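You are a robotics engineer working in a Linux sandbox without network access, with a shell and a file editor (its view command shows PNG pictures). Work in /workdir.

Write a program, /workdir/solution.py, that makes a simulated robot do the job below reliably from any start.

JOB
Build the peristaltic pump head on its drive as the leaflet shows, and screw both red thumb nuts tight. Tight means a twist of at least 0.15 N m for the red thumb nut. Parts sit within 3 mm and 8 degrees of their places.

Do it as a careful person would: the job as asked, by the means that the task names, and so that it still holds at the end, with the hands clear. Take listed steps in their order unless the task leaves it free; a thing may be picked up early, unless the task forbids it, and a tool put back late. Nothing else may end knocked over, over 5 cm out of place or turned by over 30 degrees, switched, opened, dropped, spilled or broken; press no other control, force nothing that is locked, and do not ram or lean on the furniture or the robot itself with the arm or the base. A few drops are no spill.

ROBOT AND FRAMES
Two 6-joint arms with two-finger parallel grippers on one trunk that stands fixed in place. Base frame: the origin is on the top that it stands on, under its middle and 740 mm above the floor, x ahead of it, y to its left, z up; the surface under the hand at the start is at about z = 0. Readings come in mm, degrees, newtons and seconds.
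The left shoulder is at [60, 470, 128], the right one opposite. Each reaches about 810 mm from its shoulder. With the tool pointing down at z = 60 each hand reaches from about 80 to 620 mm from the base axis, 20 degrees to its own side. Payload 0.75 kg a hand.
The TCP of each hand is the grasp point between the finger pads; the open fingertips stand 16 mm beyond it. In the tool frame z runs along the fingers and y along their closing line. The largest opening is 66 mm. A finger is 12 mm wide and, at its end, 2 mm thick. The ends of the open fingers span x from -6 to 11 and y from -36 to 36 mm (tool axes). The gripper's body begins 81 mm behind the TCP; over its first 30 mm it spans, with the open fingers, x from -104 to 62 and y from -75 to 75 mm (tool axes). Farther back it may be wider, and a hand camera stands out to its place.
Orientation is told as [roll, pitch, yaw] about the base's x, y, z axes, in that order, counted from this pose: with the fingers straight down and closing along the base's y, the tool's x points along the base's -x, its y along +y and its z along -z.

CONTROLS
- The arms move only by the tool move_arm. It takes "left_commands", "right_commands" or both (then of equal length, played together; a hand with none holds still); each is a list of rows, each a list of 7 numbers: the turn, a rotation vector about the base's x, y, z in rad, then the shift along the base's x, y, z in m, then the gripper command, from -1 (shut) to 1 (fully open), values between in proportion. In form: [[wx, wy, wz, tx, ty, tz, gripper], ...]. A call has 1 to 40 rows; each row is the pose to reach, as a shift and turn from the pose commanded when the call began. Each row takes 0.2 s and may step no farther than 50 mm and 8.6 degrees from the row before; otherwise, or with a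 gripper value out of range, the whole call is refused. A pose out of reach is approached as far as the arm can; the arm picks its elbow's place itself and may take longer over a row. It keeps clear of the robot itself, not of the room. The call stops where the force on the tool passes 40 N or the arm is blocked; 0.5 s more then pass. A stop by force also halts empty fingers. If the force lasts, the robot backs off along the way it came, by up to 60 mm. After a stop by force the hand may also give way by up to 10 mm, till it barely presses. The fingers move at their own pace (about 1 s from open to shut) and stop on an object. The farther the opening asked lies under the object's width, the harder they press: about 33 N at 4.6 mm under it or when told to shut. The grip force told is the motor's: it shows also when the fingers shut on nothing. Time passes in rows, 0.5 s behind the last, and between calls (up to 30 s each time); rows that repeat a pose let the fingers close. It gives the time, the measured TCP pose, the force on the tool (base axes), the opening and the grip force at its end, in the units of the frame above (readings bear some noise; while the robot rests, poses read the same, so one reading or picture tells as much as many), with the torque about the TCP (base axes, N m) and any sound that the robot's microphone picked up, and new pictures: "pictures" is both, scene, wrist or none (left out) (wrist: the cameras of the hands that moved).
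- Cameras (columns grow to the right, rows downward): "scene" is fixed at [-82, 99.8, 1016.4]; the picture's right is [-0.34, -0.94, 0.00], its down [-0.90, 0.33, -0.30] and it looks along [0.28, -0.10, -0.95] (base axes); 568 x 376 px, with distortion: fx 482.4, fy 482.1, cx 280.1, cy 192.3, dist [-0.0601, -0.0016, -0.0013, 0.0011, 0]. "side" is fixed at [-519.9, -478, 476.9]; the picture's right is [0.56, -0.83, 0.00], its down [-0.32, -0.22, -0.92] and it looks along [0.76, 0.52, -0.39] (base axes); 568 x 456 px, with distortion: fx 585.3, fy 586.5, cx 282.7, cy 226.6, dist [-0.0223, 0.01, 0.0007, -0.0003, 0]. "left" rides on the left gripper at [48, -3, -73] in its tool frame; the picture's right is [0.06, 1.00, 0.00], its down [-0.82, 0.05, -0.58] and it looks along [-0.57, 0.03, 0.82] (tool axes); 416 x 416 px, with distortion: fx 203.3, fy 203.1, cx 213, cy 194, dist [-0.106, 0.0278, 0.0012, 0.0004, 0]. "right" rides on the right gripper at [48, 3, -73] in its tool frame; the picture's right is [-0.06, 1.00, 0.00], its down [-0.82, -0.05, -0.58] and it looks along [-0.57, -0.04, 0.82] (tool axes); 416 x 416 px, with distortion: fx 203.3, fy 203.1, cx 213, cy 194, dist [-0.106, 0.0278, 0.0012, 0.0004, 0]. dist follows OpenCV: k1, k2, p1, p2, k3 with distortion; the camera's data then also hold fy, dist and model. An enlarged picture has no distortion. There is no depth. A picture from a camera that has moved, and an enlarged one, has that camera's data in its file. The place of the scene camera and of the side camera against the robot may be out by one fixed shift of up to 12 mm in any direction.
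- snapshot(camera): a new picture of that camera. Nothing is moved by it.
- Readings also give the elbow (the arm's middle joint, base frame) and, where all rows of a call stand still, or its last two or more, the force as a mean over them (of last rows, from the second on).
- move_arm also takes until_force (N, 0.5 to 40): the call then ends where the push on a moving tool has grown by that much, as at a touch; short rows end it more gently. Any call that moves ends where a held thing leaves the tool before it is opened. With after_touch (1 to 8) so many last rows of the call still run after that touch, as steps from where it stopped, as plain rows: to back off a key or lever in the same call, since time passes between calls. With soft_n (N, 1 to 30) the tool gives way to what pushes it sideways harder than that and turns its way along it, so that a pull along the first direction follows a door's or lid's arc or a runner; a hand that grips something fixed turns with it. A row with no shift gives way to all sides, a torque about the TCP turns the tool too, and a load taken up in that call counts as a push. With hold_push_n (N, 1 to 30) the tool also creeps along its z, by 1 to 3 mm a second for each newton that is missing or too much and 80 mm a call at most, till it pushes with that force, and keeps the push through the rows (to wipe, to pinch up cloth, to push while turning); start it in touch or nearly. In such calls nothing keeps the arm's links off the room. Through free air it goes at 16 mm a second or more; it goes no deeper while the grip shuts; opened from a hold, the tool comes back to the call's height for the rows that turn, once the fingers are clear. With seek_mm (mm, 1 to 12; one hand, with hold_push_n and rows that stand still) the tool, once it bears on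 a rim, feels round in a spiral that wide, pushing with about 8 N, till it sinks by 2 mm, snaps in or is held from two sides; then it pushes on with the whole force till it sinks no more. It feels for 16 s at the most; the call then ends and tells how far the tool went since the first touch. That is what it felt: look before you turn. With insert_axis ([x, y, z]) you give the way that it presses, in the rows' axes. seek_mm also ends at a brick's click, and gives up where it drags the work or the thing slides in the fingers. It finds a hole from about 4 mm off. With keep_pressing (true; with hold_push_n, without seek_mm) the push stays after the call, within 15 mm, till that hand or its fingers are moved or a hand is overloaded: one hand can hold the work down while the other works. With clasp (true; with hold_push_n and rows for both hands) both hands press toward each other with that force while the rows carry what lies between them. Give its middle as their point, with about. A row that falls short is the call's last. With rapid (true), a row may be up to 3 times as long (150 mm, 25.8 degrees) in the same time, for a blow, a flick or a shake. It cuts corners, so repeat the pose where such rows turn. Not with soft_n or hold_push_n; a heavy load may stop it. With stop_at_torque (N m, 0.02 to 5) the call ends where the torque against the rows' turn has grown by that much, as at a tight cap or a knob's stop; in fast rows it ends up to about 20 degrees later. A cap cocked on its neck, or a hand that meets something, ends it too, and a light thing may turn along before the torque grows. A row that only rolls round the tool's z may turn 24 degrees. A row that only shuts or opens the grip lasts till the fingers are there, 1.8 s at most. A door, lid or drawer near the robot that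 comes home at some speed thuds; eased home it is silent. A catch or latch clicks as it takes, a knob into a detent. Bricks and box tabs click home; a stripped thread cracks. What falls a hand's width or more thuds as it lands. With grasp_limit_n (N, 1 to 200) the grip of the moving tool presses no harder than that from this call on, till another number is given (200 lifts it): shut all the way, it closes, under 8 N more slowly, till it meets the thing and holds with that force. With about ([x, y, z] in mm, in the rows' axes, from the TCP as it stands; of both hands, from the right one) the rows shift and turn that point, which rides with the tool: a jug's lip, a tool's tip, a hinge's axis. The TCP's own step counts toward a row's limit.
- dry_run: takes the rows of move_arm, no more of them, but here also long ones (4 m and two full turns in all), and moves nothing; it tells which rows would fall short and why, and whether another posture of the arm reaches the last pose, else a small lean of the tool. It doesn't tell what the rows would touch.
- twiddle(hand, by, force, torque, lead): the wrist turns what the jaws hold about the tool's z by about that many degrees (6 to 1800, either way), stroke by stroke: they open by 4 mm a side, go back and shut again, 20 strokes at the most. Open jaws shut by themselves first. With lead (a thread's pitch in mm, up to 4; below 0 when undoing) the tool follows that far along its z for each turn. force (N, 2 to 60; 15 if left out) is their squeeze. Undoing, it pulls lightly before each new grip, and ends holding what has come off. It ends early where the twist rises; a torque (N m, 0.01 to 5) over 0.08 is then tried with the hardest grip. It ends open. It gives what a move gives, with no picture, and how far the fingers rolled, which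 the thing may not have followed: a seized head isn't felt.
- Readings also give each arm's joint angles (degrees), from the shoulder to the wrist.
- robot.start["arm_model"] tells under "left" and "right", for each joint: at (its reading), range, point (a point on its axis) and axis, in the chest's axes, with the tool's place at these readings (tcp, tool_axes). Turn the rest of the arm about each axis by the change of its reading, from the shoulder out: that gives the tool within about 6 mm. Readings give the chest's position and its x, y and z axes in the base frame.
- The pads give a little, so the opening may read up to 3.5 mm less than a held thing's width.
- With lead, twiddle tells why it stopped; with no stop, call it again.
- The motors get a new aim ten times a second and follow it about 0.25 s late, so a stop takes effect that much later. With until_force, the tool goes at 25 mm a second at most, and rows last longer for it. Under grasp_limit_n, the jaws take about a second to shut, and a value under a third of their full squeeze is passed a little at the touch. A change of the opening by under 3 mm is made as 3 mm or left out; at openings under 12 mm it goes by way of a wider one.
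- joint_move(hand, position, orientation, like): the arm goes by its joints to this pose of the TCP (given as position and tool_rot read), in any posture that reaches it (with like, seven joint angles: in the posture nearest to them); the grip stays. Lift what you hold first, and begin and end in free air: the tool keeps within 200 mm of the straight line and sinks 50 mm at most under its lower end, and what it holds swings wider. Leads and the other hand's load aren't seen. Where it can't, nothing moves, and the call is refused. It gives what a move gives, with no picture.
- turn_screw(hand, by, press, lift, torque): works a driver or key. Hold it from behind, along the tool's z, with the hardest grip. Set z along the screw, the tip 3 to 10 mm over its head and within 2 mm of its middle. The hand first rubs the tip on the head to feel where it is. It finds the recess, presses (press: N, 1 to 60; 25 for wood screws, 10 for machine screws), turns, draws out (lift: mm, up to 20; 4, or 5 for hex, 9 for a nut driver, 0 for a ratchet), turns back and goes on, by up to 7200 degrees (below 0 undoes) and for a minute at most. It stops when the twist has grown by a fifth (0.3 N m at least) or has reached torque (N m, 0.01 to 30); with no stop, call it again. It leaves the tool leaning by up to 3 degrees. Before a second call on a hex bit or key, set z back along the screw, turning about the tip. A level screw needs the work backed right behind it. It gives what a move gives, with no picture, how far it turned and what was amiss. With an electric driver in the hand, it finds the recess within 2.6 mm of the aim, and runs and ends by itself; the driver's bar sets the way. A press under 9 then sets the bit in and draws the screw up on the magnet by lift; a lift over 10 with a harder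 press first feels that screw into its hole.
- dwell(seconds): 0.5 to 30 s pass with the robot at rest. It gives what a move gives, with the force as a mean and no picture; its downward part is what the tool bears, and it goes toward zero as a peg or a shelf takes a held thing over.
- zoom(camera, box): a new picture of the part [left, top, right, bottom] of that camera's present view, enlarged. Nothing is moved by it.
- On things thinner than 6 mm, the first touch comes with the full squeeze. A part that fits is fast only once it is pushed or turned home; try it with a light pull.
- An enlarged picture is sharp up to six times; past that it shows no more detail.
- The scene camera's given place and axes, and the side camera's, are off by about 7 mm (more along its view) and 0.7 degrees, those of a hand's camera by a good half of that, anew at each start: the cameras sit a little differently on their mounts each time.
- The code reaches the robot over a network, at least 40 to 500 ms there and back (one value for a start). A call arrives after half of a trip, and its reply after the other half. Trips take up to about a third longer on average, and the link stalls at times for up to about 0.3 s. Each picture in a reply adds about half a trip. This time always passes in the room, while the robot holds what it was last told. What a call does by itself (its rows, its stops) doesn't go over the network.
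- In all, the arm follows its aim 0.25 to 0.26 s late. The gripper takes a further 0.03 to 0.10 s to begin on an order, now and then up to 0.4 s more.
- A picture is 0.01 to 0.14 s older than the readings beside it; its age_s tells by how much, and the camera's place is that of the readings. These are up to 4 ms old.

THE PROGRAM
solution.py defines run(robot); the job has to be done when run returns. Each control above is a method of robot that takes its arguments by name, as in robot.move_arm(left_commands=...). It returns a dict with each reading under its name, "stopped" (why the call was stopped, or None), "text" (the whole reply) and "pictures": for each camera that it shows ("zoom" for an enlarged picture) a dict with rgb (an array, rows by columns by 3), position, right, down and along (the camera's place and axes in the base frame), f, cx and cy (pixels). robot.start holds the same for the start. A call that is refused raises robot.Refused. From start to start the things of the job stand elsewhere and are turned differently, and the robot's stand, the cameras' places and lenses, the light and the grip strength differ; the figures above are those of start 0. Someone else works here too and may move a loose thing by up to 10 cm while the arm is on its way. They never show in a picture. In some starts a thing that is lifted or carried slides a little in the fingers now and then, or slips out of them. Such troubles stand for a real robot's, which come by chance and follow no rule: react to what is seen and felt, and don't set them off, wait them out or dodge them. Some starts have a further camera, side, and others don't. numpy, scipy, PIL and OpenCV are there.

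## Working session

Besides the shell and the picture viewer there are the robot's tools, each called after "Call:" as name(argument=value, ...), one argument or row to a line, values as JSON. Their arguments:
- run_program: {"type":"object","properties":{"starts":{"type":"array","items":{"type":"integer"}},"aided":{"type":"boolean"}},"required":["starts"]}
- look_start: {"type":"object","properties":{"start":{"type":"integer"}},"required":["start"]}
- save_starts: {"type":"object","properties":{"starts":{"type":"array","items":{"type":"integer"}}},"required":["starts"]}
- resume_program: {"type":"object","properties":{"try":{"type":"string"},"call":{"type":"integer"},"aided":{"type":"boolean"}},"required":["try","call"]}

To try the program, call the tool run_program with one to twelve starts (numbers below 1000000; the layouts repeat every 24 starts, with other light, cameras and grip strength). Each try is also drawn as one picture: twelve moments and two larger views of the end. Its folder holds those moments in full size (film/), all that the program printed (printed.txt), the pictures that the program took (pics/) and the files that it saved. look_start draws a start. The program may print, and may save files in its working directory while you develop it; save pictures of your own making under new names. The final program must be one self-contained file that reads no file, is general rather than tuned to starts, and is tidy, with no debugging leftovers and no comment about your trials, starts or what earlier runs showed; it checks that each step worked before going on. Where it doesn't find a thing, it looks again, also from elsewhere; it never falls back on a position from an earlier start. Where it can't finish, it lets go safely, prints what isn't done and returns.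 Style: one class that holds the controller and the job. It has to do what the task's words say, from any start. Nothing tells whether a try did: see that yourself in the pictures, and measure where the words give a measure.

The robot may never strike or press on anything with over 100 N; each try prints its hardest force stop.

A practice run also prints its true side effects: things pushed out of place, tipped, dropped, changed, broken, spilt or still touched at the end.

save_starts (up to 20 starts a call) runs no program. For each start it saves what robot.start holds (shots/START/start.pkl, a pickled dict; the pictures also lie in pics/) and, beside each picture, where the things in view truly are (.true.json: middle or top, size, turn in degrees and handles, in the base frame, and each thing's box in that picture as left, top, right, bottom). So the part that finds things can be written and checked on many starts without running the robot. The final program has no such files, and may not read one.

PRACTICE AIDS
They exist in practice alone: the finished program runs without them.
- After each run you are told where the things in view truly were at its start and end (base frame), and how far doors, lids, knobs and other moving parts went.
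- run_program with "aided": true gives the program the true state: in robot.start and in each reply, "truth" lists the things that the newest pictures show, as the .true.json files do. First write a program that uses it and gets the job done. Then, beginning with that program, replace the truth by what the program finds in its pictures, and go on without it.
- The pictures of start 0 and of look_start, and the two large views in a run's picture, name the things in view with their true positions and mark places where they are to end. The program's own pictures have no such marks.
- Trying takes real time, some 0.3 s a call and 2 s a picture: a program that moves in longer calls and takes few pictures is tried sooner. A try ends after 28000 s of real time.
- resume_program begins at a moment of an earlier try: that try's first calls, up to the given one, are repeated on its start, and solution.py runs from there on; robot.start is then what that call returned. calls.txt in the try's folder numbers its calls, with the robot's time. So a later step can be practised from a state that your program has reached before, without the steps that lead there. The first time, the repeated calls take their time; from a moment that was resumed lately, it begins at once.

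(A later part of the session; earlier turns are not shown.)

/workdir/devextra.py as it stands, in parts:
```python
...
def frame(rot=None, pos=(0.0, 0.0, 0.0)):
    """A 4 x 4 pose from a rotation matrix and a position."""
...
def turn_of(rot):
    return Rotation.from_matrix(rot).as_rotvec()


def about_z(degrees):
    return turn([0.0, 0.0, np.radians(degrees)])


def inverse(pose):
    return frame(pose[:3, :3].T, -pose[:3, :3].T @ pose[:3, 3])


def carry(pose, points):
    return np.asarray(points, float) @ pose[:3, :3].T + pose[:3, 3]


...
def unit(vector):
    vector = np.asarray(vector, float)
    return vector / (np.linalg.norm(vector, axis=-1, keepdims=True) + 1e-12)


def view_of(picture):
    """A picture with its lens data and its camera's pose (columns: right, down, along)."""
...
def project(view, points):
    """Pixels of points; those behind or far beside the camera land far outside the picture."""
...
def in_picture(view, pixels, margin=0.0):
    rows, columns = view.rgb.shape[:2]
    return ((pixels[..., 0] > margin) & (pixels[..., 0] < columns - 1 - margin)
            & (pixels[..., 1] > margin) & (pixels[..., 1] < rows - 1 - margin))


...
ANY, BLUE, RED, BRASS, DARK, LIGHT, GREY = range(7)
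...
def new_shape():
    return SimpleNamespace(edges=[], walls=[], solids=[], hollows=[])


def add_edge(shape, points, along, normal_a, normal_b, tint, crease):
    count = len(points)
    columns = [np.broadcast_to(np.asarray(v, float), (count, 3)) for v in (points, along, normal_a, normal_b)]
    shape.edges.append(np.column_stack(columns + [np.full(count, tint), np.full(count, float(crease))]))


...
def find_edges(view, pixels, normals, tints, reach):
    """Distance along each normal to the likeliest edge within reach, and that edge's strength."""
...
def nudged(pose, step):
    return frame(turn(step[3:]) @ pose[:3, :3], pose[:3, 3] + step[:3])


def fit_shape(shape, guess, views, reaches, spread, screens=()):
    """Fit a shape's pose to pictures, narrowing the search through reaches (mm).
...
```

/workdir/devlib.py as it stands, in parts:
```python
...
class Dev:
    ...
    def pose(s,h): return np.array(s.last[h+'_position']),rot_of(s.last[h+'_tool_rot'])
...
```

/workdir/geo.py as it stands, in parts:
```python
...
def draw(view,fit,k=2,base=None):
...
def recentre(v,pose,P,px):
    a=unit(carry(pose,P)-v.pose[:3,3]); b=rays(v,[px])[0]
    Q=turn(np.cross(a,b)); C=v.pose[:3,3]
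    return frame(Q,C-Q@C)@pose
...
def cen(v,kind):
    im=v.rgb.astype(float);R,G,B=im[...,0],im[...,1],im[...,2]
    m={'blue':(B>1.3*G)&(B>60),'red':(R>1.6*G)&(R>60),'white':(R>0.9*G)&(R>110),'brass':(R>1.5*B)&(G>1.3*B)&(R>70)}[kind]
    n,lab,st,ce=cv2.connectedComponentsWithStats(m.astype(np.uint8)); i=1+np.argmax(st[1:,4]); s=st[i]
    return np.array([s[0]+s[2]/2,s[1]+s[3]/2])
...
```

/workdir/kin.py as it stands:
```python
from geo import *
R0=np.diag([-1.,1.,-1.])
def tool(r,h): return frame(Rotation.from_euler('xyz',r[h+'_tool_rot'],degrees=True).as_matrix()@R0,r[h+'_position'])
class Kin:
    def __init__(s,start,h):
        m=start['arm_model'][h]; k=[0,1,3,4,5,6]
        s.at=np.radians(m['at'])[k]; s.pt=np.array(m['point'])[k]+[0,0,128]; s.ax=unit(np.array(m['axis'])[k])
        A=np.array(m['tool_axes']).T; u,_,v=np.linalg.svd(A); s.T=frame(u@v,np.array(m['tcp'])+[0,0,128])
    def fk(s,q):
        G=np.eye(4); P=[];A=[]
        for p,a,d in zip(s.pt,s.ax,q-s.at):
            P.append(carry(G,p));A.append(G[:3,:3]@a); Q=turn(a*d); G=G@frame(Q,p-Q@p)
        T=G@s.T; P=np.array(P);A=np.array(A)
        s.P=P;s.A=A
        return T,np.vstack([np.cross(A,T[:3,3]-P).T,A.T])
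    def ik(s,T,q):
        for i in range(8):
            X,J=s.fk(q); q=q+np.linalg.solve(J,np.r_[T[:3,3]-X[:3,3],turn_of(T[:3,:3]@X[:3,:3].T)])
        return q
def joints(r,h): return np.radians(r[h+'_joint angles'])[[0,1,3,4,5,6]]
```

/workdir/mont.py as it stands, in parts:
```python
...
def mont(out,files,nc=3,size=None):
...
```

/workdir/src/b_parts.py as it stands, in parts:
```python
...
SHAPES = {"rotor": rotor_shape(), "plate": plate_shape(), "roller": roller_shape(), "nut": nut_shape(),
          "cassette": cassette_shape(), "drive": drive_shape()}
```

View /tmp/m.png

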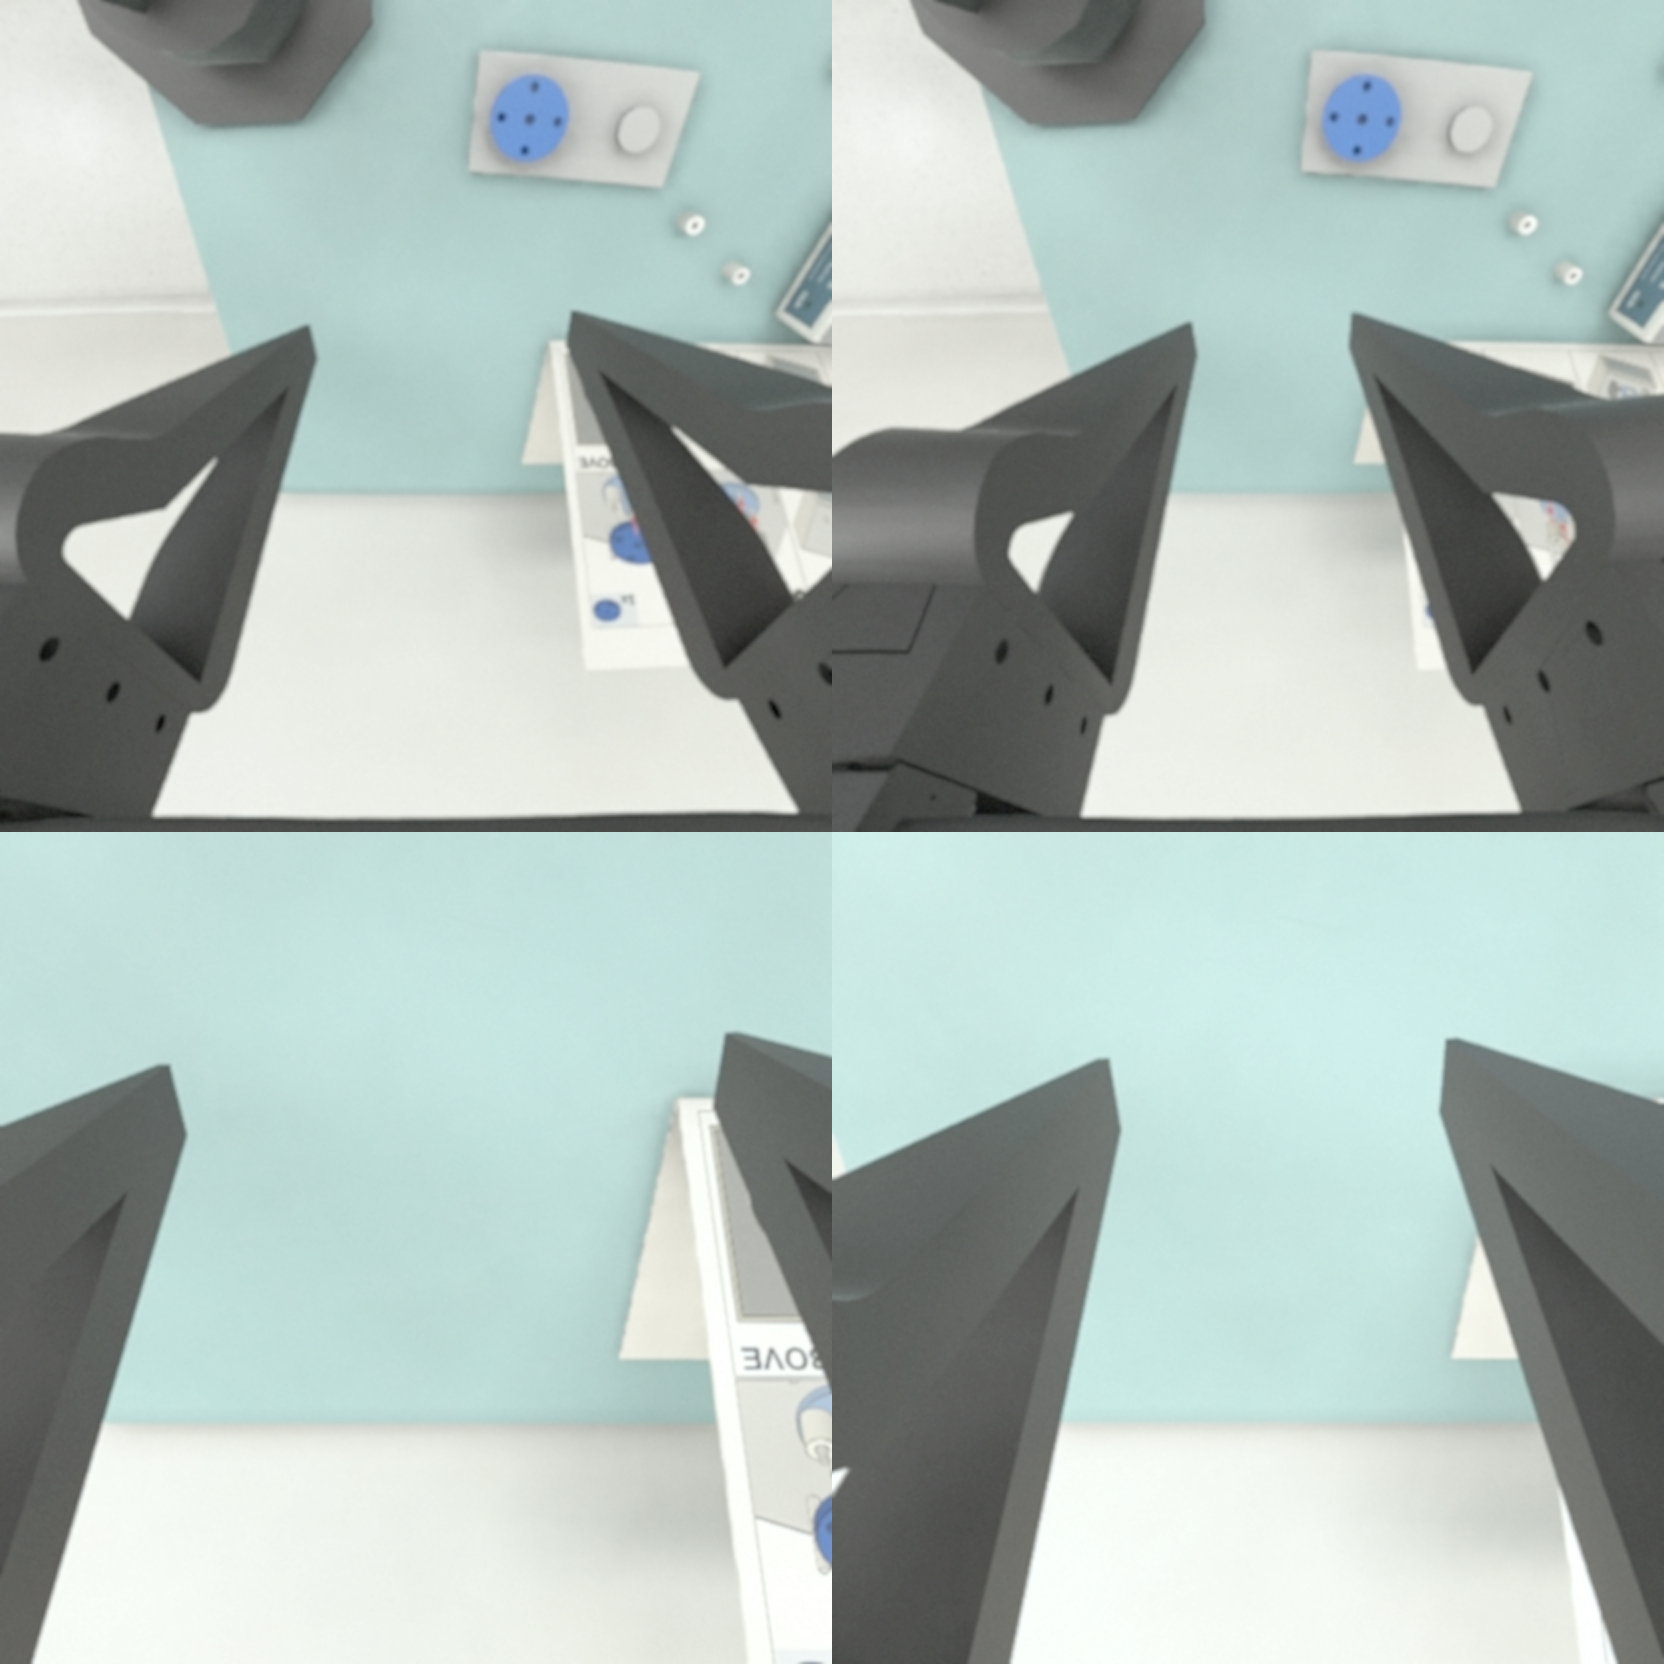

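```bash
cd /workdir && export OMP_NUM_THREADS=1 && cat > h3.py <<'E'
from kin import *
def local(pic,at,h):
    v=view_of(pic); v.pose=inverse(tool(at,h))@v.pose; v.w=at[h+'_gripper_width']; v.h=h; return v
L=pickle.load(open('runs/006_start6/log.pkl','rb'))
F=[e for e in L if e['tag']=='finger'][4:8]
W=[e for e in L if e['tag']=='fwide'][4:8]
V=[local(e['r']['pictures']['zoom'],e['at'],'right') for e in F]
Wv=[local(e['r']['pictures']['right'],e['r'],'right') for e in W]
def tri(obs):
    # obs: (view,side,px)
    def res(p):
        return np.concatenate([project(v,np.array([p[0],s*(v.w/2+p[1])+p[3],p[2]]))-px for v,s,px in obs])
    r=least_squares(res,[0,0,10,0]); return r.x,np.abs(r.fun).max()
print('A',tri([(V[0],-1,(85,116.5)),(V[0],1,(363,100.5)),(V[1],-1,(138,113.5)),(V[1],1,(307.5,103.5))]))
print('D',tri([(V[0],-1,(80,116.5)),(V[0],1,(368.5,100)),(V[1],-1,(133,113.5)),(V[1],1,(313,103))]))
print('B',tri([(V[0],-1,(93,151)),(V[0],1,(356.5,136.5)),(V[1],-1,(144,149)),(V[1],1,(304,140))]))
print('notch',tri([(Wv[0],-1,(95,356)),(Wv[0],1,(369,349)),(Wv[1],-1,(136.5,357)),(Wv[1],1,(325.5,352))]))
print('C',tri([(Wv[0],-1,(116,333)),(Wv[0],1,(343.5,330)),(Wv[1],-1,(151,335)),(Wv[1],1,(313,332))]))
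print('hole',tri([(Wv[0],-1,(100,341)),(Wv[0],1,(362.5,333)),(Wv[1],-1,(140,342)),(Wv[1],1,(320.5,336))]))
print('inner apex',tri([(Wv[0],-1,(144,194)),(Wv[0],1,(300,186)),(Wv[1],-1,(171.5,193)),(Wv[1],1,(272,187))]))
for s in range(12):
    st=pickle.load(open(f'shots/{s}/start.pkl','rb'))
    print(s,[ (local(st['pictures'][h],st,h).pose[:3,3]) for h in ('left','right')], st['pictures']['scene']['position'], st['pictures']['left']['f'])
E
python3 h3.py
```

```text
A (array([ 3.33,  0.52, 21.32,  4.85]), np.float64(0.653285977310162))
D (array([ 3.38,  1.79, 21.36,  4.89]), np.float64(0.6173917242111173))
B (array([-6.19,  0.3 , 20.71,  4.73]), np.float64(0.6950358135554211))
notch (array([-23.21,   8.03, -54.93,   4.74]), np.float64(0.35440654175738473))
C (array([-38.58,  11.22, -43.78,   5.33]), np.float64(2.0120306705968005))
hole (array([-21.88,   7.6 , -51.18,   4.84]), np.float64(0.5138672983740662))
inner apex (array([-4.27,  3.25,  4.07,  4.82]), np.float64(0.5237790678834813))
0 [array([ 47.51,  -2.61, -73.4 ]), array([ 47.48,   2.23, -72.86])] [ -82.    99.8 1016.4] 203.3
1 [array([ 48.24,  -2.84, -74.01]), array([ 46.7 ,   4.17, -72.91])] [ -89.7 -258.  1007.1] 203.3
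2 [array([ 47.84,  -2.71, -73.7 ]), array([ 45.99,   3.25, -72.43])] [ 457.8   32.  1007.8] 203.3
3 [array([ 47.84,  -2.74, -73.78]), array([ 47.41,   1.72, -72.97])] [-312.7 -487.4  945.4] 203.3
4 [array([ 47.94,  -3.08, -73.63]), array([ 48.28,   3.79, -73.18])] [-253.3 -577.7  685.4] 203.3
5 [array([ 47.66,  -2.84, -73.84]), array([ 48.14,   1.91, -72.91])] [ -81.   -94.9 1004.3] 203.3
6 [array([ 48.18,  -3.17, -73.67]), array([ 48.2 ,   3.99, -73.32])] [  2.3  20.1 997.1] 203.3
7 [array([ 47.61,  -2.5 , -73.51]), array([ 47.05,   1.82, -72.95])] [-174.1  -39.6  983.6] 203.3
8 [array([ 47.88,  -2.98, -73.89]), array([ 48.48,   4.03, -73.06])] [ -86.3 -160.3  986.5] 203.3
9 [array([ 47.74,  -2.78, -73.93]), array([ 46.61,   2.07, -72.99])] [-108.4 -252.2  949.2] 203.3
10 [array([ 47.94,  -2.14, -73.49]), array([ 46.61,   2.53, -72.99])] [-554.3 -533.   653. ] 203.3
11 [array([ 47.42,  -3.1 , -73.81]), array([ 48.21,   1.5 , -72.97])] [-388.  -695.5  495.5] 203.3
```

```bash
cd /workdir && export OMP_NUM_THREADS=1 && cat > h4.py <<'E'
from kin import *
for run in ('006_start6','006_start1'):
    L=pickle.load(open(f'runs/{run}/log.pkl','rb'))
    for h in ('left','right'):
        M=[]
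        for e in L:
            if 'pictures' in e['r'] and e['r']['pictures'] and h in e['r']['pictures']:
                v=view_of(e['r']['pictures'][h]); M.append(inverse(tool(e['r'],h))@v.pose)
        M=np.array(M)
        print(run,h,len(M),M[:,:3,3].mean(0),M[:,:3,3].std(0),np.degrees([turn_of(m[:3,:3]@M[0,:3,:3].T) for m in M]).std(0))
        K=Kin(L[0]['r'],h)
        D=np.array([np.r_[(inverse(K.fk(joints(e['r'],h))[0])@tool(e['r'],h))[:3,3],np.degrees(turn_of((inverse(K.fk(joints(e['r'],h))[0])@tool(e['r'],h))[:3,:3]))] for e in L if 'left_position' in e['r']])
        print('   fk vs tool',D.mean(0),D.std(0))
p=L[0]['r']['pictures']['left']; print({k:v for k,v in p.items() if k!='rgb'})
print(L[0]['r']['arm_model'])
E
python3 h4.py
```

```text
006_start6 left 11 [ 47.83  -2.98 -73.74] [0.36 0.14 0.08] [0.03 0.02 0.03]
   fk vs tool [ 0.08 -0.04 -0.07 -0.02  0.    0.  ] [0.08 0.09 0.11 0.03 0.03 0.04]
006_start6 right 13 [ 47.53   3.62 -73.07] [0.63 0.8  0.17] [0.03 0.04 0.02]
   fk vs tool [-0.01  0.02 -0.05 -0.01 -0.   -0.01] [0.18 0.23 0.21 0.06 0.04 0.05]
006_start1 left 11 [ 47.8   -2.83 -73.78] [0.24 0.31 0.14] [0.04 0.07 0.03]
   fk vs tool [-0.27  0.01 -0.01  0.    0.   -0.  ] [0.18 0.09 0.12 0.03 0.03 0.04]
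006_start1 right 16 [ 46.93   3.3  -72.97] [0.4  1.   0.09] [0.09 0.04 0.03]
   fk vs tool [ 0.07 -0.04 -0.01  0.    0.   -0.01] [0.17 0.21 0.21 0.05 0.04 0.05]
{'position': array([290. , 104.3, 314.7]), 'right': array([-0.06,  1.  ,  0.01]), 'down': array([0.82, 0.04, 0.57]), 'along': array([ 0.57,  0.04, -0.82]), 'f': 203.3, 'cx': 213.0, 'cy': 194.0, 'fy': 203.1, 'dist': array([-0.11,  0.03,  0.  ,  0.  ,  0.  ]), 'model': 'radial', 'age_s': 0.044}
{'left': {'at': [52.52, 21.11, 0.0, 58.58, 0.1, 101.04, 52.35], 'range': [[-175.0, 175.0], [-104.0, 70.0], [0.0, 0.0], [2.0, 178.0], [-175.0, 175.0], [-105.0, 126.0], [-175.0, 175.0]], 'point': [[60.0, 470.0, -48.0], [60.0, 470.0, 0.0], [60.0, 470.0, 0.0], [159.5, 340.2, 258.5], [279.3, 184.0, 294.3], [339.2, 106.0, 312.2], [338.2, 106.9, 207.4]], 'axis': [[0.0, 0.0, -1.0], [0.7935, 0.6085, 0.0], [0.0, 0.0, 0.0], [0.7935, 0.6085, 0.0], [-0.5987, 0.7807, -0.179], [0.7937, 0.6083, -0.0016], [0.009, -0.0091, 0.9999]], 'slides': [False, False, False, False, False, False, False], 'tcp': [337.4, 107.8, 112.4], 'tool_axes': [[-1.0, 0.0023, 0.0082], [0.0024, 1.0, 0.009], [-0.0082, 0.0091, -0.9999]]}, 'right': {'at': [39.47, 2.89, 0.0, 83.85, -0.04, 93.9, 39.33], 'range': [[-175.0, 175.0], [-104.0, 70.0], [0.0, 0.0], [2.0, 178.0], [-175.0, 175.0], [-105.0, 126.0], [-175.0, 175.0]], 'point': [[60.0, -470.0, -48.0], [60.0, -470.0, 0.0], [60.0, -470.0, 0.0], [117.6, -422.6, 296.6], [271.7, -295.6, 308.0], [348.8, -232.2, 313.7], [348.0, -233.0, 209.0]], 'axis': [[0.0, 0.0, 1.0], [-0.6357, 0.772, 0.0], [0.0, 0.0, 0.0], [-0.6357, 0.772, 0.0], [0.7707, 0.6346, 0.0569], [-0.6356, 0.772, -0.0007], [-0.0081, -0.0076, -0.9999]], 'slides': [False, False, False, False, False, False, False], 'tcp': [347.3, -233.7, 114.0], 'tool_axes': [[-1.0, -0.0016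, 0.0073], [-0.0017, 1.0, -0.0076], [-0.0073, -0.0076, -0.9999]]}}
```

```bash
cd /workdir && export OMP_NUM_THREADS=1 && cat > h4.py <<'E'
from kin import *
for run in ('006_start6','006_start1','006_start12','006_start45','005_start0','005_start24'):
    L=pickle.load(open(f'runs/{run}/log.pkl','rb'))
    for h in ('left','right'):
        A=[];b=[];R=[]
        for e in L:
            if 'pictures' in e['r'] and e['r']['pictures'] and h in e['r']['pictures'] and 'left_position' in e['r']:
                v=view_of(e['r']['pictures'][h]); T=tool(e['r'],h)
                A.append(np.hstack([T[:3,:3],np.eye(3)[:,:2]])); b.append(v.pose[:3,3]-T[:3,3]); R.append(T[:3,:3].T@v.pose[:3,:3])
        A=np.vstack(A);b=np.concatenate(b); x=np.linalg.lstsq(A,b,rcond=None)[0]
        print(run,h,x,(A@x-b).std(),np.degrees(Rotation.from_matrix(R).mean().as_rotvec()))
R={'left':[],'right':[]}
for s in range(40):
    st=pickle.load(open(f'shots/{s}/start.pkl','rb'))
    for h in R:
        R[h].append(inverse(tool(st,h))@view_of(st['pictures'][h]).pose)
np.set_printoptions(precision=4)
for h in R:
    M=np.array(R[h]); r=Rotation.from_matrix(M[:,:3,:3]); print(h,M[:,:3,3].mean(0),M[:,:3,3].std(0),r.mean().as_matrix(),np.degrees((r*r.mean().inv()).as_rotvec()).std(0))
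E
python3 h4.py
```

```text
006_start6 left [ 47.71  -2.7  -73.74  -0.34  -0.29] 0.12326215876196028 [-28.09 -26.46  83.59]
006_start6 right [ 47.75   2.84 -73.07  -0.2    1.28] 0.1523400931707706 [-26.87 -28.53  90.18]
006_start1 left [ 47.49  -2.83 -73.78  -0.42   0.17] 0.14581698991151743 [-27.99 -26.5   83.62]
006_start1 right [ 47.79   2.74 -72.98   0.84   1.22] 0.12378707745909075 [-26.79 -28.5   90.2 ]
006_start12 left [ 47.76  -3.02 -73.55   0.03   0.29] 0.13674933785276572 [-28.05 -26.42  83.65]
006_start12 right [ 47.79   2.91 -72.98   1.12  -0.21] 0.15146734355087896 [-26.88 -28.51  90.23]
006_start45 left [ 47.86  -2.75 -73.63  -0.15  -0.42] 0.12225919148103916 [-28.08 -26.51  83.68]
006_start45 right [ 47.71   2.86 -73.01  -0.5    0.88] 0.1299965702710981 [-26.82 -28.58  90.25]
005_start0 left [ 47.77  -2.88 -73.59   0.19   0.24] 0.125511686121181 [-28.1  -26.43  83.61]
005_start0 right [ 47.71   2.96 -73.     0.28  -0.9 ] 0.12265409460991257 [-26.9  -28.55  90.16]
005_start24 left [ 47.73  -2.87 -73.59  -0.12  -0.2 ] 0.13111317963347963 [-28.08 -26.45  83.67]
005_start24 right [ 47.76   2.8  -73.09  -0.45   0.89] 0.16970283281495746 [-26.85 -28.58  90.25]
left [ 47.7211  -2.7626 -73.7307] [0.2464 0.2628 0.1656] [[ 0.0597 -0.8166 -0.5741]
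 [ 0.9982  0.0488  0.0344]
 [-0.0001 -0.5752  0.818 ]] [0.0607 0.0493 0.0584]
right [ 47.5613   2.5835 -73.0247] [0.8488 0.9035 0.1757] [[-0.0598 -0.8167 -0.574 ]
 [ 0.9982 -0.049  -0.0344]
 [-0.     -0.575   0.8182]] [0.0577 0.0492 0.0602]
```

```bash
cd /workdir && export OMP_NUM_THREADS=1 && cat > h5.py <<'E'
from kin import *
from scipy.sparse import lil_matrix
NOM={'left':frame(np.array([[0.0597,-0.8166,-0.5741],[0.9982,0.0488,0.0344],[0,-0.5752,0.818]]),[47.72,-2.8,-73.68]),
     'right':frame(np.array([[-0.0598,-0.8167,-0.574],[0.9982,-0.049,-0.0344],[0,-0.575,0.8182]]),[47.75,2.85,-73.02])}
for h in NOM: NOM[h][:3,:3]=Rotation.from_matrix(NOM[h][:3,:3]).as_matrix()
def local(pic,w,h):
    v=view_of(pic); v.pose=NOM[h].copy(); v.w=w; v.h=h; return v
def fingers(g,w):
    sh=new_shape()
    for s in (1,-1):
        P=lambda x,y,z:(x,s*(w/2+y),z)
        def ln(a,b,out,n,t0=0.08,t1=1.0):
            a=np.array(a);b=np.array(b); t=np.linspace(t0,t1,n)[:,None]
            add_edge(sh,a+t*(b-a),unit(b-a),out,out,DARK,True)
        ln(P(g['xa'],g['ya'],16),P(g['xb'],g['yb'],g['zb']),(0,-s,0),12,.12,.88)
        ln(P(g['xb'],g['yb'],g['zb']),P(g['xc'],g['yc'],-40),(0,-s,0),30,.03)
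        ln(P(g['xa'],g['yd'],16),P(g['xe'],g['ye'],-14),(1,0,0),24,.04)
    return sh
def match(g,v,pose,reach):
    t=np.vstack(fingers(g,v.w).edges); P=t[:,:3]
    u=project(v,carry(pose,P)); ok=in_picture(v,u,6); P=P[ok];t=t[ok];u=u[ok]
    tan=unit(project(v,carry(pose,P+.1*t[:,3:6]))-u); n=np.c_[tan[:,1],-tan[:,0]]
    n*=np.sign(((project(v,carry(pose,P+.1*t[:,6:9]))-u)*n).sum(1))[:,None]
    off,st=find_edges(v,u,n,np.full(len(u),DARK),reach)
    return SimpleNamespace(view=v,index=np.flatnonzero(ok),points=P,normals=n,spots=u+off[:,None]*n,weight=np.clip((st-.05)/.15,0,1),reach=reach)
g=dict(xa=4.,ya=.5,xb=-5.5,yb=.3,zb=16.,xc=-24.,yc=7.,yd=1.8,xe=16.,ye=10.)
G=[]
for run in ('006_start6','006_start1','006_start12','006_start45'):
    L=pickle.load(open(f'runs/{run}/log.pkl','rb'))
    for h in ('left','right'):
        F=[e for e in L if e['tag']=='finger' and e['hand']==h][:3]; W=[e for e in L if e['tag']=='fwide' and e['hand']==h][:3]
        G.append([local(e['r']['pictures']['zoom'],e['at'][h+'_gripper_width'],h) for e in F]+[local(e['r']['pictures'][h],e['r'][h+'_gripper_width'],h) for e in W])
def coarse(g,vs):
    v=vs[-3] if len(vs)>1 else vs[0]
    t=np.vstack(fingers(g,v.w).edges); P=t[:,:3]; t=t[P[:,2]>-5];P=t[:,:3]
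    im=np.log(cv2.GaussianBlur(v.rgb.astype(np.float32).mean(2),(0,0),1.5)+15)
    S=np.stack(np.meshgrid(*[np.arange(-10,10.1,1)]*3),-1).reshape(-1,1,3)
    f=lambda Q:cv2.remap(im,*project(v,Q+S).astype(np.float32).transpose(2,0,1),cv2.INTER_LINEAR)
    sc=np.minimum(f(P+1.5*t[:,6:9])-f(P-1.5*t[:,6:9]),.6).mean(1)
    return frame(None,S[sc.argmax(),0])
def solve(G,g,poses,free,reaches):
    for reach in reaches:
        M=[[match(g,v,p,int(max(2,reach*v.focal[0]/400))) for v in vs] for vs,p in zip(G,poses)]
        def res(x):
            gg=dict(g);gg.update(zip(free,x)); out=[]
            for i,ms in enumerate(M):
                d=x[len(free)+6*i:len(free)+6*i+6]; p=nudged(poses[i],d*[1,1,1,.01,.01,.01])
                for m in ms:
                    P=np.vstack(fingers(gg,m.view.w).edges)[m.index,:3]
                    out.append(((project(m.view,carry(p,P))-m.spots)*m.normals).sum(1)*np.sqrt(m.weight))
                c=inverse(p)@NOM[ms[0].view.h]
                out.append((c[:3,3]-NOM[ms[0].view.h][:3,3])/8); out.append(np.degrees(turn_of(p[:3,:3]))/0.8)
            return np.concatenate(out)
        r=least_squares(res,np.r_[[g[k] for k in free],np.zeros(6*len(G))],loss='soft_l1',f_scale=.5,max_nfev=8); x=r.x
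        g=dict(g);g.update(zip(free,x)); poses=[nudged(p,x[len(free)+6*i:len(free)+6*i+6]*[1,1,1,.01,.01,.01]) for i,p in enumerate(poses)]
        if free: print({k:round(float(g[k]),2) for k in free},np.median(np.abs(r.fun)),np.std(r.fun))
    return g,poses,M
if __name__=='__main__':
    poses=[coarse(g,vs) for vs in G]; print([p[:3,3] for p in poses])
    g,poses,M=solve(G,g,poses,list(g),[25,12,5,3])
    for p,vs in zip(poses,G): print(vs[0].h,(inverse(p)@NOM[vs[0].h])[:3,3]-NOM[vs[0].h][:3,3],np.degrees(turn_of(p[:3,:3])))
    ims=[]
    for i in (1,2):
        for k in (0,3):
            m=M[i][k]; m.points=np.vstack(fingers(g,m.view.w).edges)[m.index,:3]; ims.append(draw(m.view,SimpleNamespace(matches=[m],pose=poses[i])))
    mont('/tmp/m.png',ims,2)
    pickle.dump((g,poses),open('fing.pkl','wb'))
    C=[]
    for s in range(40):
        st=pickle.load(open(f'shots/{s}/start.pkl','rb'))
        for h in NOM:
            vs=[local(st['pictures'][h],st[h+'_gripper_width'],h)]
            _,p,_=solve([vs],g,[coarse(g,vs)],[],[8,4,3]); p=p[0]
            C.append(np.r_[(inverse(p)@NOM[h])[:3,3]-NOM[h][:3,3],np.degrees(turn_of(p[:3,:3]))])
    C=np.array(C); print(C.mean(0),np.median(C,0),C.std(0),np.abs(C).max(0)); print(C[0::2].mean(0),C[1::2].mean(0)); print(C[[0,1,48,49]])
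E
time python3 h5.py
```

```text
[array([1., 2., 4.]), array([-1.,  3.,  2.]), array([ 6., -3., -2.]), array([ 2., -3., -4.]), array([ 5., -2., -7.]), array([-1.,  2.,  1.]), array([ 6.,  1., -7.]), array([0., 1., 4.])]
{'xa': 5.8, 'ya': -0.3, 'xb': -4.81, 'yb': 0.03, 'zb': 16.33, 'xc': -24.53, 'yc': 5.64, 'yd': 2.12, 'xe': 13.82, 'ye': 9.83} 0.38307204215365903 1.5774911642331668
{'xa': 7.72, 'ya': -0.07, 'xb': -2.0, 'yb': -0.14, 'zb': 15.92, 'xc': -22.28, 'yc': 5.57, 'yd': 2.01, 'xe': 14.35, 'ye': 13.46} 0.17813751440467587 0.5744736158303336
{'xa': 7.75, 'ya': -0.04, 'xb': -2.03, 'yb': -0.13, 'zb': 15.8, 'xc': -22.25, 'yc': 5.56, 'yd': 1.81, 'xe': 13.89, 'ye': 14.63} 0.17315549365989608 0.3117866754737487
{'xa': 7.77, 'ya': -0.04, 'xb': -2.03, 'yb': -0.13, 'zb': 15.81, 'xc': -22.25, 'yc': 5.56, 'yd': 1.76, 'xe': 13.82, 'ye': 14.82} 0.17053098507011372 0.2797577138404288
left [ 0.44 -2.53 -4.26] [ 0.13 -0.15  0.33]
right [ 3.46 -3.09 -3.95] [-0.1  -0.15 -0.15]
left [-3.92  2.17  2.29] [0.39 0.26 0.45]
right [0.18 2.95 4.65] [ 0.23  0.25 -0.28]
left [-3.58  0.81  5.57] [ 0.21 -0.67  0.48]
right [ 3.73 -1.64 -3.49] [-0.01 -0.06 -0.41]
left [-3.45 -1.34  4.94] [-0.35  0.02  0.39]
right [ 2.49  0.01 -4.11] [ 0.02  0.3  -0.73]
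[-1.16 -0.42  0.91  0.03  0.07  0.  ] [-1.29 -0.59  1.02  0.05  0.07 -0.01] [3.38 2.38 3.73 0.32 0.25 0.3 ] [11.15  6.29 10.13  0.8   0.55  0.67]
[-2.07 -1.24  1.76  0.22  0.06  0.21] [-0.26  0.39  0.07 -0.15  0.09 -0.2 ]
[[-2.52 -0.05  2.2   0.11  0.16  0.33]
 [-1.49  0.62 -0.28 -0.07 -0.15 -0.09]
 [-2.16  0.58  1.83  0.12 -0.03 -0.05]
 [ 1.23  1.42 -0.15  0.24 -0.08 -0.39]]
real	0m49.847s
user	0m46.745s
sys	0m3.290s
```

View /tmp/m.png

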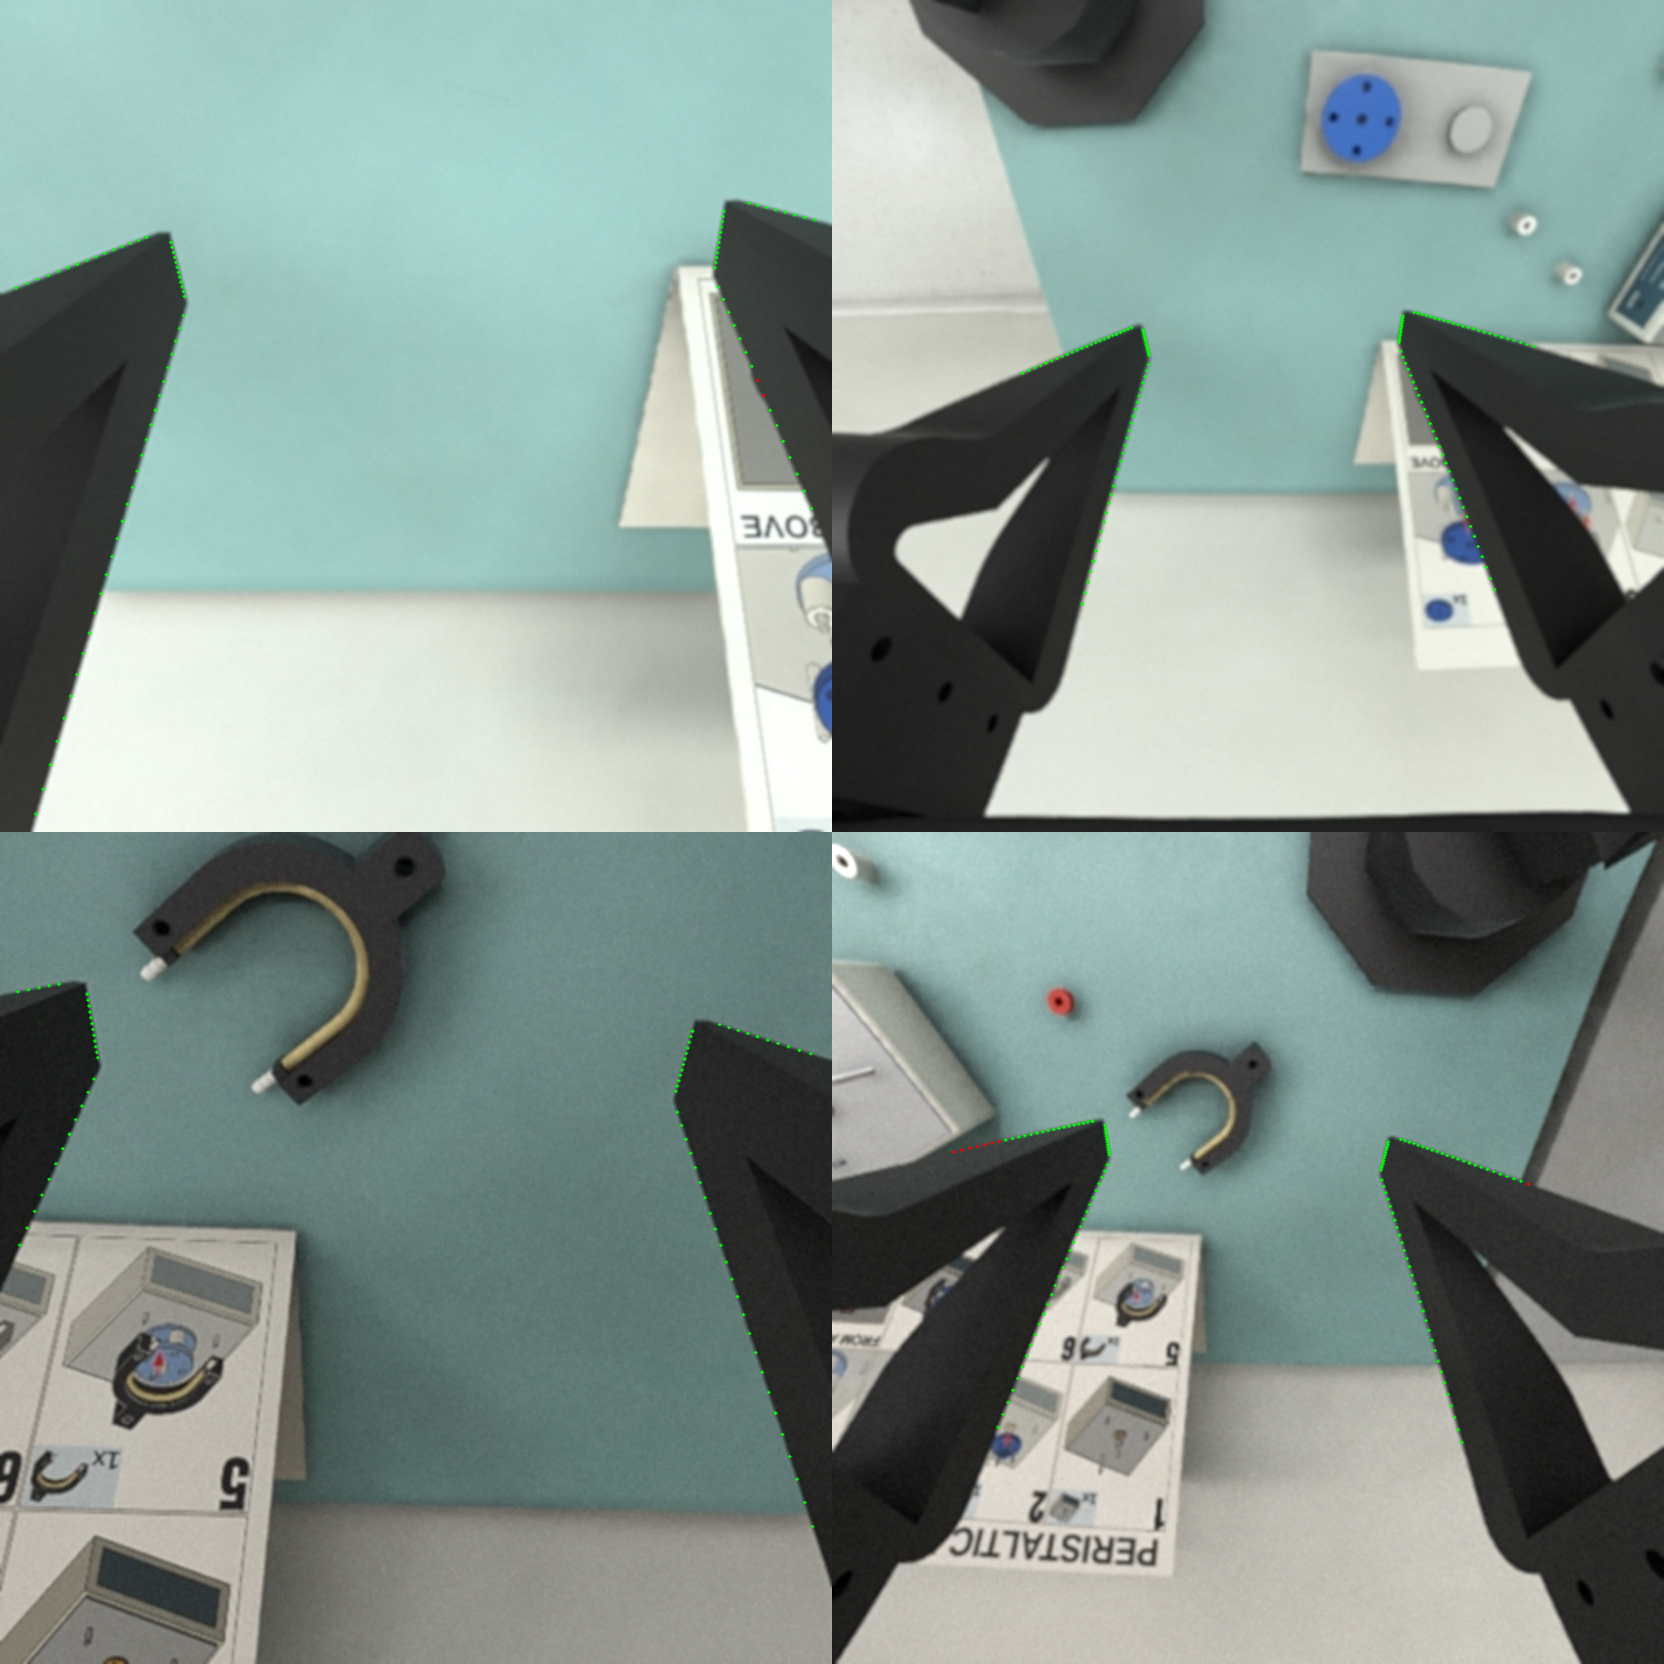

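```bash
cd /workdir && export OMP_NUM_THREADS=1 && cat > h6.py <<'E'
from kin import *
exec(open('src/b_parts.py').read())
import h5
g,poses=pickle.load(open('fing.pkl','rb'))
runs=('006_start6','006_start1','006_start12','006_start45')
OBS={}; ims=[]
for ri,run in enumerate(runs):
    L=pickle.load(open(f'runs/{run}/log.pkl','rb'))
    T={t['name']:t for t in L[0]['r']['truth']}
    def truth(name,T=T):
        t=T[{'drive':'pump drive','rotor':'rotor','plate':'rotor plate','cassette':'tube cassette'}[name]]
        R=about_z(t['yaw']); c=np.array(t['centre'],float)
        c=c-R@{'drive':[0,14,0],'cassette':[0,13,0]}.get(name,[0,0,0]); c[2]=18 if name=='plate' else 0
        return frame(R,c)
    groups=[]
    for e in L:
        if e['tag'].startswith('view_'): groups.append([e['tag'][5:],e['hand'],e['r'],[]])
        if e['tag'].startswith('zoom_'): groups[-1][3].append(e['r']['pictures']['zoom'])
    for name,h,r,pics in groups:
        mount=inverse(poses[2*ri+(h=='right')])@h5.NOM[h]
        vs=[view_of(p) for p in pics]; Tt=tool(r,h)
        for v in vs: v.pose=Tt@mount
        P=truth(name); v=vs[-1]
        guess=P
        if name=='drive': guess=recentre(v,P,[0,0,69],cen(v,'brass'))
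        elif name!='cassette': guess=recentre(v,P,[0,0,8],cen(v,'blue'))
        else:
            im=v.rgb.astype(float); m=((im[...,0]>1.25*im[...,2])&(im[...,0]>50)); yy,xx=np.nonzero(m); guess=recentre(v,P,[0,10,16],[xx.mean(),yy.mean()])
        best=None
        for dy in (0,-5,5):
            for dz in ((0,-8,8) if name in('drive','cassette') else (0,)):
                gq=guess@frame(about_z(dy)); gq[:3,3]+=unit(gq[:3,3]-v.pose[:3,3])*dz
                f=fit_shape(SHAPES[name],gq,vs[:1],[8,5,3],np.array([10,10,10,5,5,5.]))
                f=fit_shape(SHAPES[name],f.pose,vs,[2,1,.5],np.array([10,10,10,5,5,5.]))
                if best is None or f.share>best.share: best=f
        f=best
        print(run,h,name,round(f.share,2),f.pose[:3,3]-P[:3,3],np.degrees(turn_of(f.pose[:3,:3]@P[:3,:3].T)),f.error)
        OBS.setdefault((run,h),[]).append(dict(name=name,tool=Tt,q=joints(r,h),seen=inverse(Tt)@f.pose,truth=P,share=f.share,error=f.error,start=L[0]['r']['arm_model']))
pickle.dump(OBS,open('obs6.pkl','wb'))
E
time python3 h6.py
```

```text
006_start6 left drive 0.77 [11.51  7.99  3.37] [ 2.08 -1.38 -1.25] [0.19 0.12 0.17 0.08 0.09 0.06]
006_start6 left drive 0.54 [12.48  9.56 -0.04] [ 2.62 -3.79  0.26] [0.22 0.2  0.24 0.1  0.15 0.11]
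006_start6 left drive 0.88 [ 7.51 10.25 -3.08] [ 2.62 -1.57 -1.08] [0.13 0.14 0.15 0.07 0.08 0.05]
006_start6 left cassette 0.27 [ -5.71   7.48 -21.94] [ 1.33  4.62 -3.08] [0.79 0.45 1.23 0.9  0.77 0.3 ]
006_start6 left cassette 0.21 [-45.04  -4.22 -19.4 ] [ 0.1   6.44 -8.57] [0.48 0.5  1.04 0.97 1.03 0.46]
006_start6 left cassette 0.15 [-2.41 -0.29 -3.51] [ 3.96 -2.37  5.01] [0.83 0.95 1.68 0.88 1.05 0.51]
006_start6 right rotor 0.92 [  4.31 -17.09   0.12] [-1.83  1.75 -4.94] [0.09 0.06 0.16 0.11 0.12 0.12]
006_start6 right rotor 0.87 [  2.9  -12.1    0.21] [-1.63  1.9  -4.83] [0.04 0.09 0.16 0.12 0.11 0.1 ]
006_start6 right rotor 0.84 [-2.74 -8.15  3.45] [-1.21  2.45 -4.96] [0.11 0.05 0.17 0.11 0.12 0.1 ]
006_start6 right plate 0.99 [ -4.16 -13.74  -1.42] [-0.71  2.65 -4.83] [0.12 0.04 0.21 0.26 0.22 0.17]
006_start6 right plate 0.98 [-2.28 -8.13 -1.37] [-0.24  2.64 -4.74] [0.06 0.11 0.2  0.24 0.26 0.16]
006_start6 right plate 0.89 [-4.3  -2.07  1.52] [ 0.3   2.63 -4.7 ] [0.1  0.1  0.21 0.28 0.3  0.19]
006_start1 left drive 0.76 [  4.62 -15.58   4.96] [-2.   -2.77  0.63] [0.18 0.13 0.16 0.08 0.1  0.09]
006_start1 left drive 0.78 [  7.37 -14.96   3.04] [-0.87 -2.95  0.55] [0.12 0.16 0.13 0.08 0.08 0.06]
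006_start1 left drive 0.8 [  7.6  -15.5   -1.08] [-1.09 -3.79  0.71] [0.13 0.16 0.16 0.09 0.07 0.07]
006_start1 left cassette 0.93 [ 9.09 -8.47  4.28] [-0.02 -3.55 -0.47] [0.17 0.14 0.24 0.36 0.22 0.19]
006_start1 left cassette 0.84 [10.58 -3.83  3.17] [ 0.45 -3.74 -0.37] [0.19 0.21 0.32 0.28 0.27 0.12]
006_start1 left cassette 0.19 [ -3.05 -19.24  21.01] [-12.3   10.25   0.35] [0.92 1.38 3.56 1.49 1.51 0.78]
006_start1 right drive 0.73 [-1.43 -0.4  -0.93] [-0.35  0.22 -0.78] [0.18 0.12 0.17 0.08 0.1  0.1 ]
006_start1 right drive 0.76 [-1.09  1.06 -0.34] [-0.52  0.17 -0.98] [0.16 0.18 0.16 0.1  0.1  0.06]
006_start1 right drive 0.84 [-0.65  2.05  0.28] [ 0.02 -0.29 -0.94] [0.15 0.17 0.17 0.1  0.1  0.07]
006_start1 right rotor 0.89 [-0.82  0.29  0.27] [ 0.12  0.07 -0.89] [0.08 0.06 0.14 0.11 0.11 0.1 ]
006_start1 right rotor 0.92 [0.99 1.41 0.82] [ 0.15 -0.18 -0.98] [0.08 0.06 0.14 0.1  0.11 0.11]
006_start1 right rotor 0.91 [0.81 2.24 0.98] [ 0.31 -0.43 -1.  ] [0.04 0.09 0.15 0.11 0.1  0.1 ]
006_start1 right plate 0.99 [-0.57  0.85  0.32] [-0.01 -0.08 -0.44] [0.11 0.05 0.19 0.25 0.23 0.16]
006_start1 right plate 1.0 [-0.05  2.27  0.16] [ 0.16 -0.16 -0.5 ] [0.08 0.1  0.19 0.22 0.24 0.16]
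006_start1 right plate 0.99 [-0.32  2.    0.72] [ 0.34 -0.27 -0.7 ] [0.07 0.11 0.19 0.22 0.24 0.16]
006_start12 left drive 0.79 [  5.72 -10.51   3.58] [-0.62 -2.06 -1.5 ] [0.16 0.12 0.13 0.07 0.08 0.05]
006_start12 left drive 0.82 [ 6.52 -8.78  1.56] [-0.07 -2.64 -1.98] [0.12 0.16 0.14 0.07 0.08 0.06]
006_start12 left drive 0.84 [ 5.1  -7.16 -1.82] [-0.18 -2.9  -1.38] [0.14 0.13 0.15 0.08 0.08 0.08]
006_start12 left cassette 0.93 [ 8.03 -4.9   1.71] [ 0.44 -2.59 -2.99] [0.21 0.09 0.27 0.21 0.28 0.11]
006_start12 left cassette 0.84 [ 6.2  -2.57  0.24] [ 0.7  -2.78 -2.76] [0.12 0.2  0.27 0.39 0.3  0.15]
006_start12 left cassette 0.88 [ 5.05  1.97 -2.93] [ 0.98 -2.44 -2.91] [0.14 0.25 0.36 0.36 0.22 0.15]
006_start12 right drive 0.79 [ -3.89 -17.15  -1.42] [-1.64  2.15 -4.78] [0.18 0.12 0.17 0.08 0.09 0.05]
006_start12 right drive 0.78 [ -0.6  -11.76  -2.02] [-1.57  1.61 -5.13] [0.14 0.19 0.18 0.1  0.09 0.08]
006_start12 right drive 0.77 [-4.63 -2.97 -0.54] [-0.86  1.79 -4.74] [0.15 0.15 0.17 0.09 0.08 0.06]
006_start12 right rotor 0.91 [ -0.35 -15.63  -2.38] [-1.93  1.32 -5.1 ] [0.1  0.04 0.16 0.11 0.12 0.11]
006_start12 right rotor 0.9 [-0.63 -8.91 -2.54] [-1.3   1.81 -5.01] [0.05 0.09 0.16 0.12 0.12 0.11]
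006_start12 right rotor 0.84 [-3.68 -1.85 -0.13] [-0.36  2.16 -5.19] [0.09 0.08 0.17 0.12 0.12 0.11]
006_start12 right plate 0.99 [-6.52 -6.25 -1.51] [ 0.16  2.15 -5.32] [0.1  0.08 0.2  0.25 0.23 0.16]
006_start12 right plate 0.99 [-1.5  -2.35 -1.6 ] [ 0.74  1.92 -5.2 ] [0.11 0.07 0.21 0.25 0.24 0.17]
006_start12 right plate 0.99 [0.35 4.14 0.75] [ 1.55  1.65 -5.31] [0.04 0.13 0.21 0.24 0.28 0.18]
006_start45 left drive 0.66 [-21.48  -6.53   1.56] [-1.96  4.55 -0.29] [0.18 0.14 0.18 0.09 0.11 0.09]
006_start45 left drive 0.75 [-18.27 -11.35   4.74] [-2.46  3.98 -0.05] [0.13 0.17 0.16 0.09 0.08 0.07]
006_start45 left drive 0.76 [-18.44 -12.2    8.49] [-3.12  3.14 -0.66] [0.16 0.17 0.17 0.09 0.09 0.08]
006_start45 left cassette 0.84 [-17.98  -8.43  -1.97] [-2.54  3.43  0.45] [0.17 0.13 0.28 0.31 0.26 0.13]
006_start45 left cassette 0.88 [-14.47 -14.64   3.49] [-3.69  2.56  0.36] [0.15 0.2  0.28 0.23 0.29 0.12]
006_start45 left cassette 0.09 [-32.44 -19.62  34.34] [-5.78  6.76 -4.36] [1.37 0.76 2.25 1.15 1.24 1.  ]
006_start45 right rotor 0.93 [  4.1  -35.26  -5.62] [-5.07  2.7  -5.17] [0.09 0.04 0.17 0.11 0.12 0.11]
006_start45 right rotor 0.89 [  1.13 -27.43  -4.78] [-4.43  3.4  -5.17] [0.04 0.07 0.16 0.11 0.11 0.1 ]
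006_start45 right rotor 0.9 [ -5.09 -20.34   1.02] [-3.45  4.3  -5.14] [0.1  0.04 0.17 0.11 0.12 0.1 ]
006_start45 right plate 1.0 [-13.01 -17.85  -3.71] [-0.8   5.41 -5.04] [0.11 0.08 0.22 0.25 0.23 0.17]
006_start45 right plate 1.0 [ -8.83 -11.39  -3.51] [ 0.3   5.45 -5.19] [0.08 0.08 0.2  0.26 0.24 0.16]
006_start45 right plate 0.98 [-8.77 -2.54  2.82] [ 1.57  5.43 -5.16] [0.07 0.11 0.2  0.27 0.3  0.18]
real	0m43.831s
user	0m43.323s
sys	0m0.511s
```

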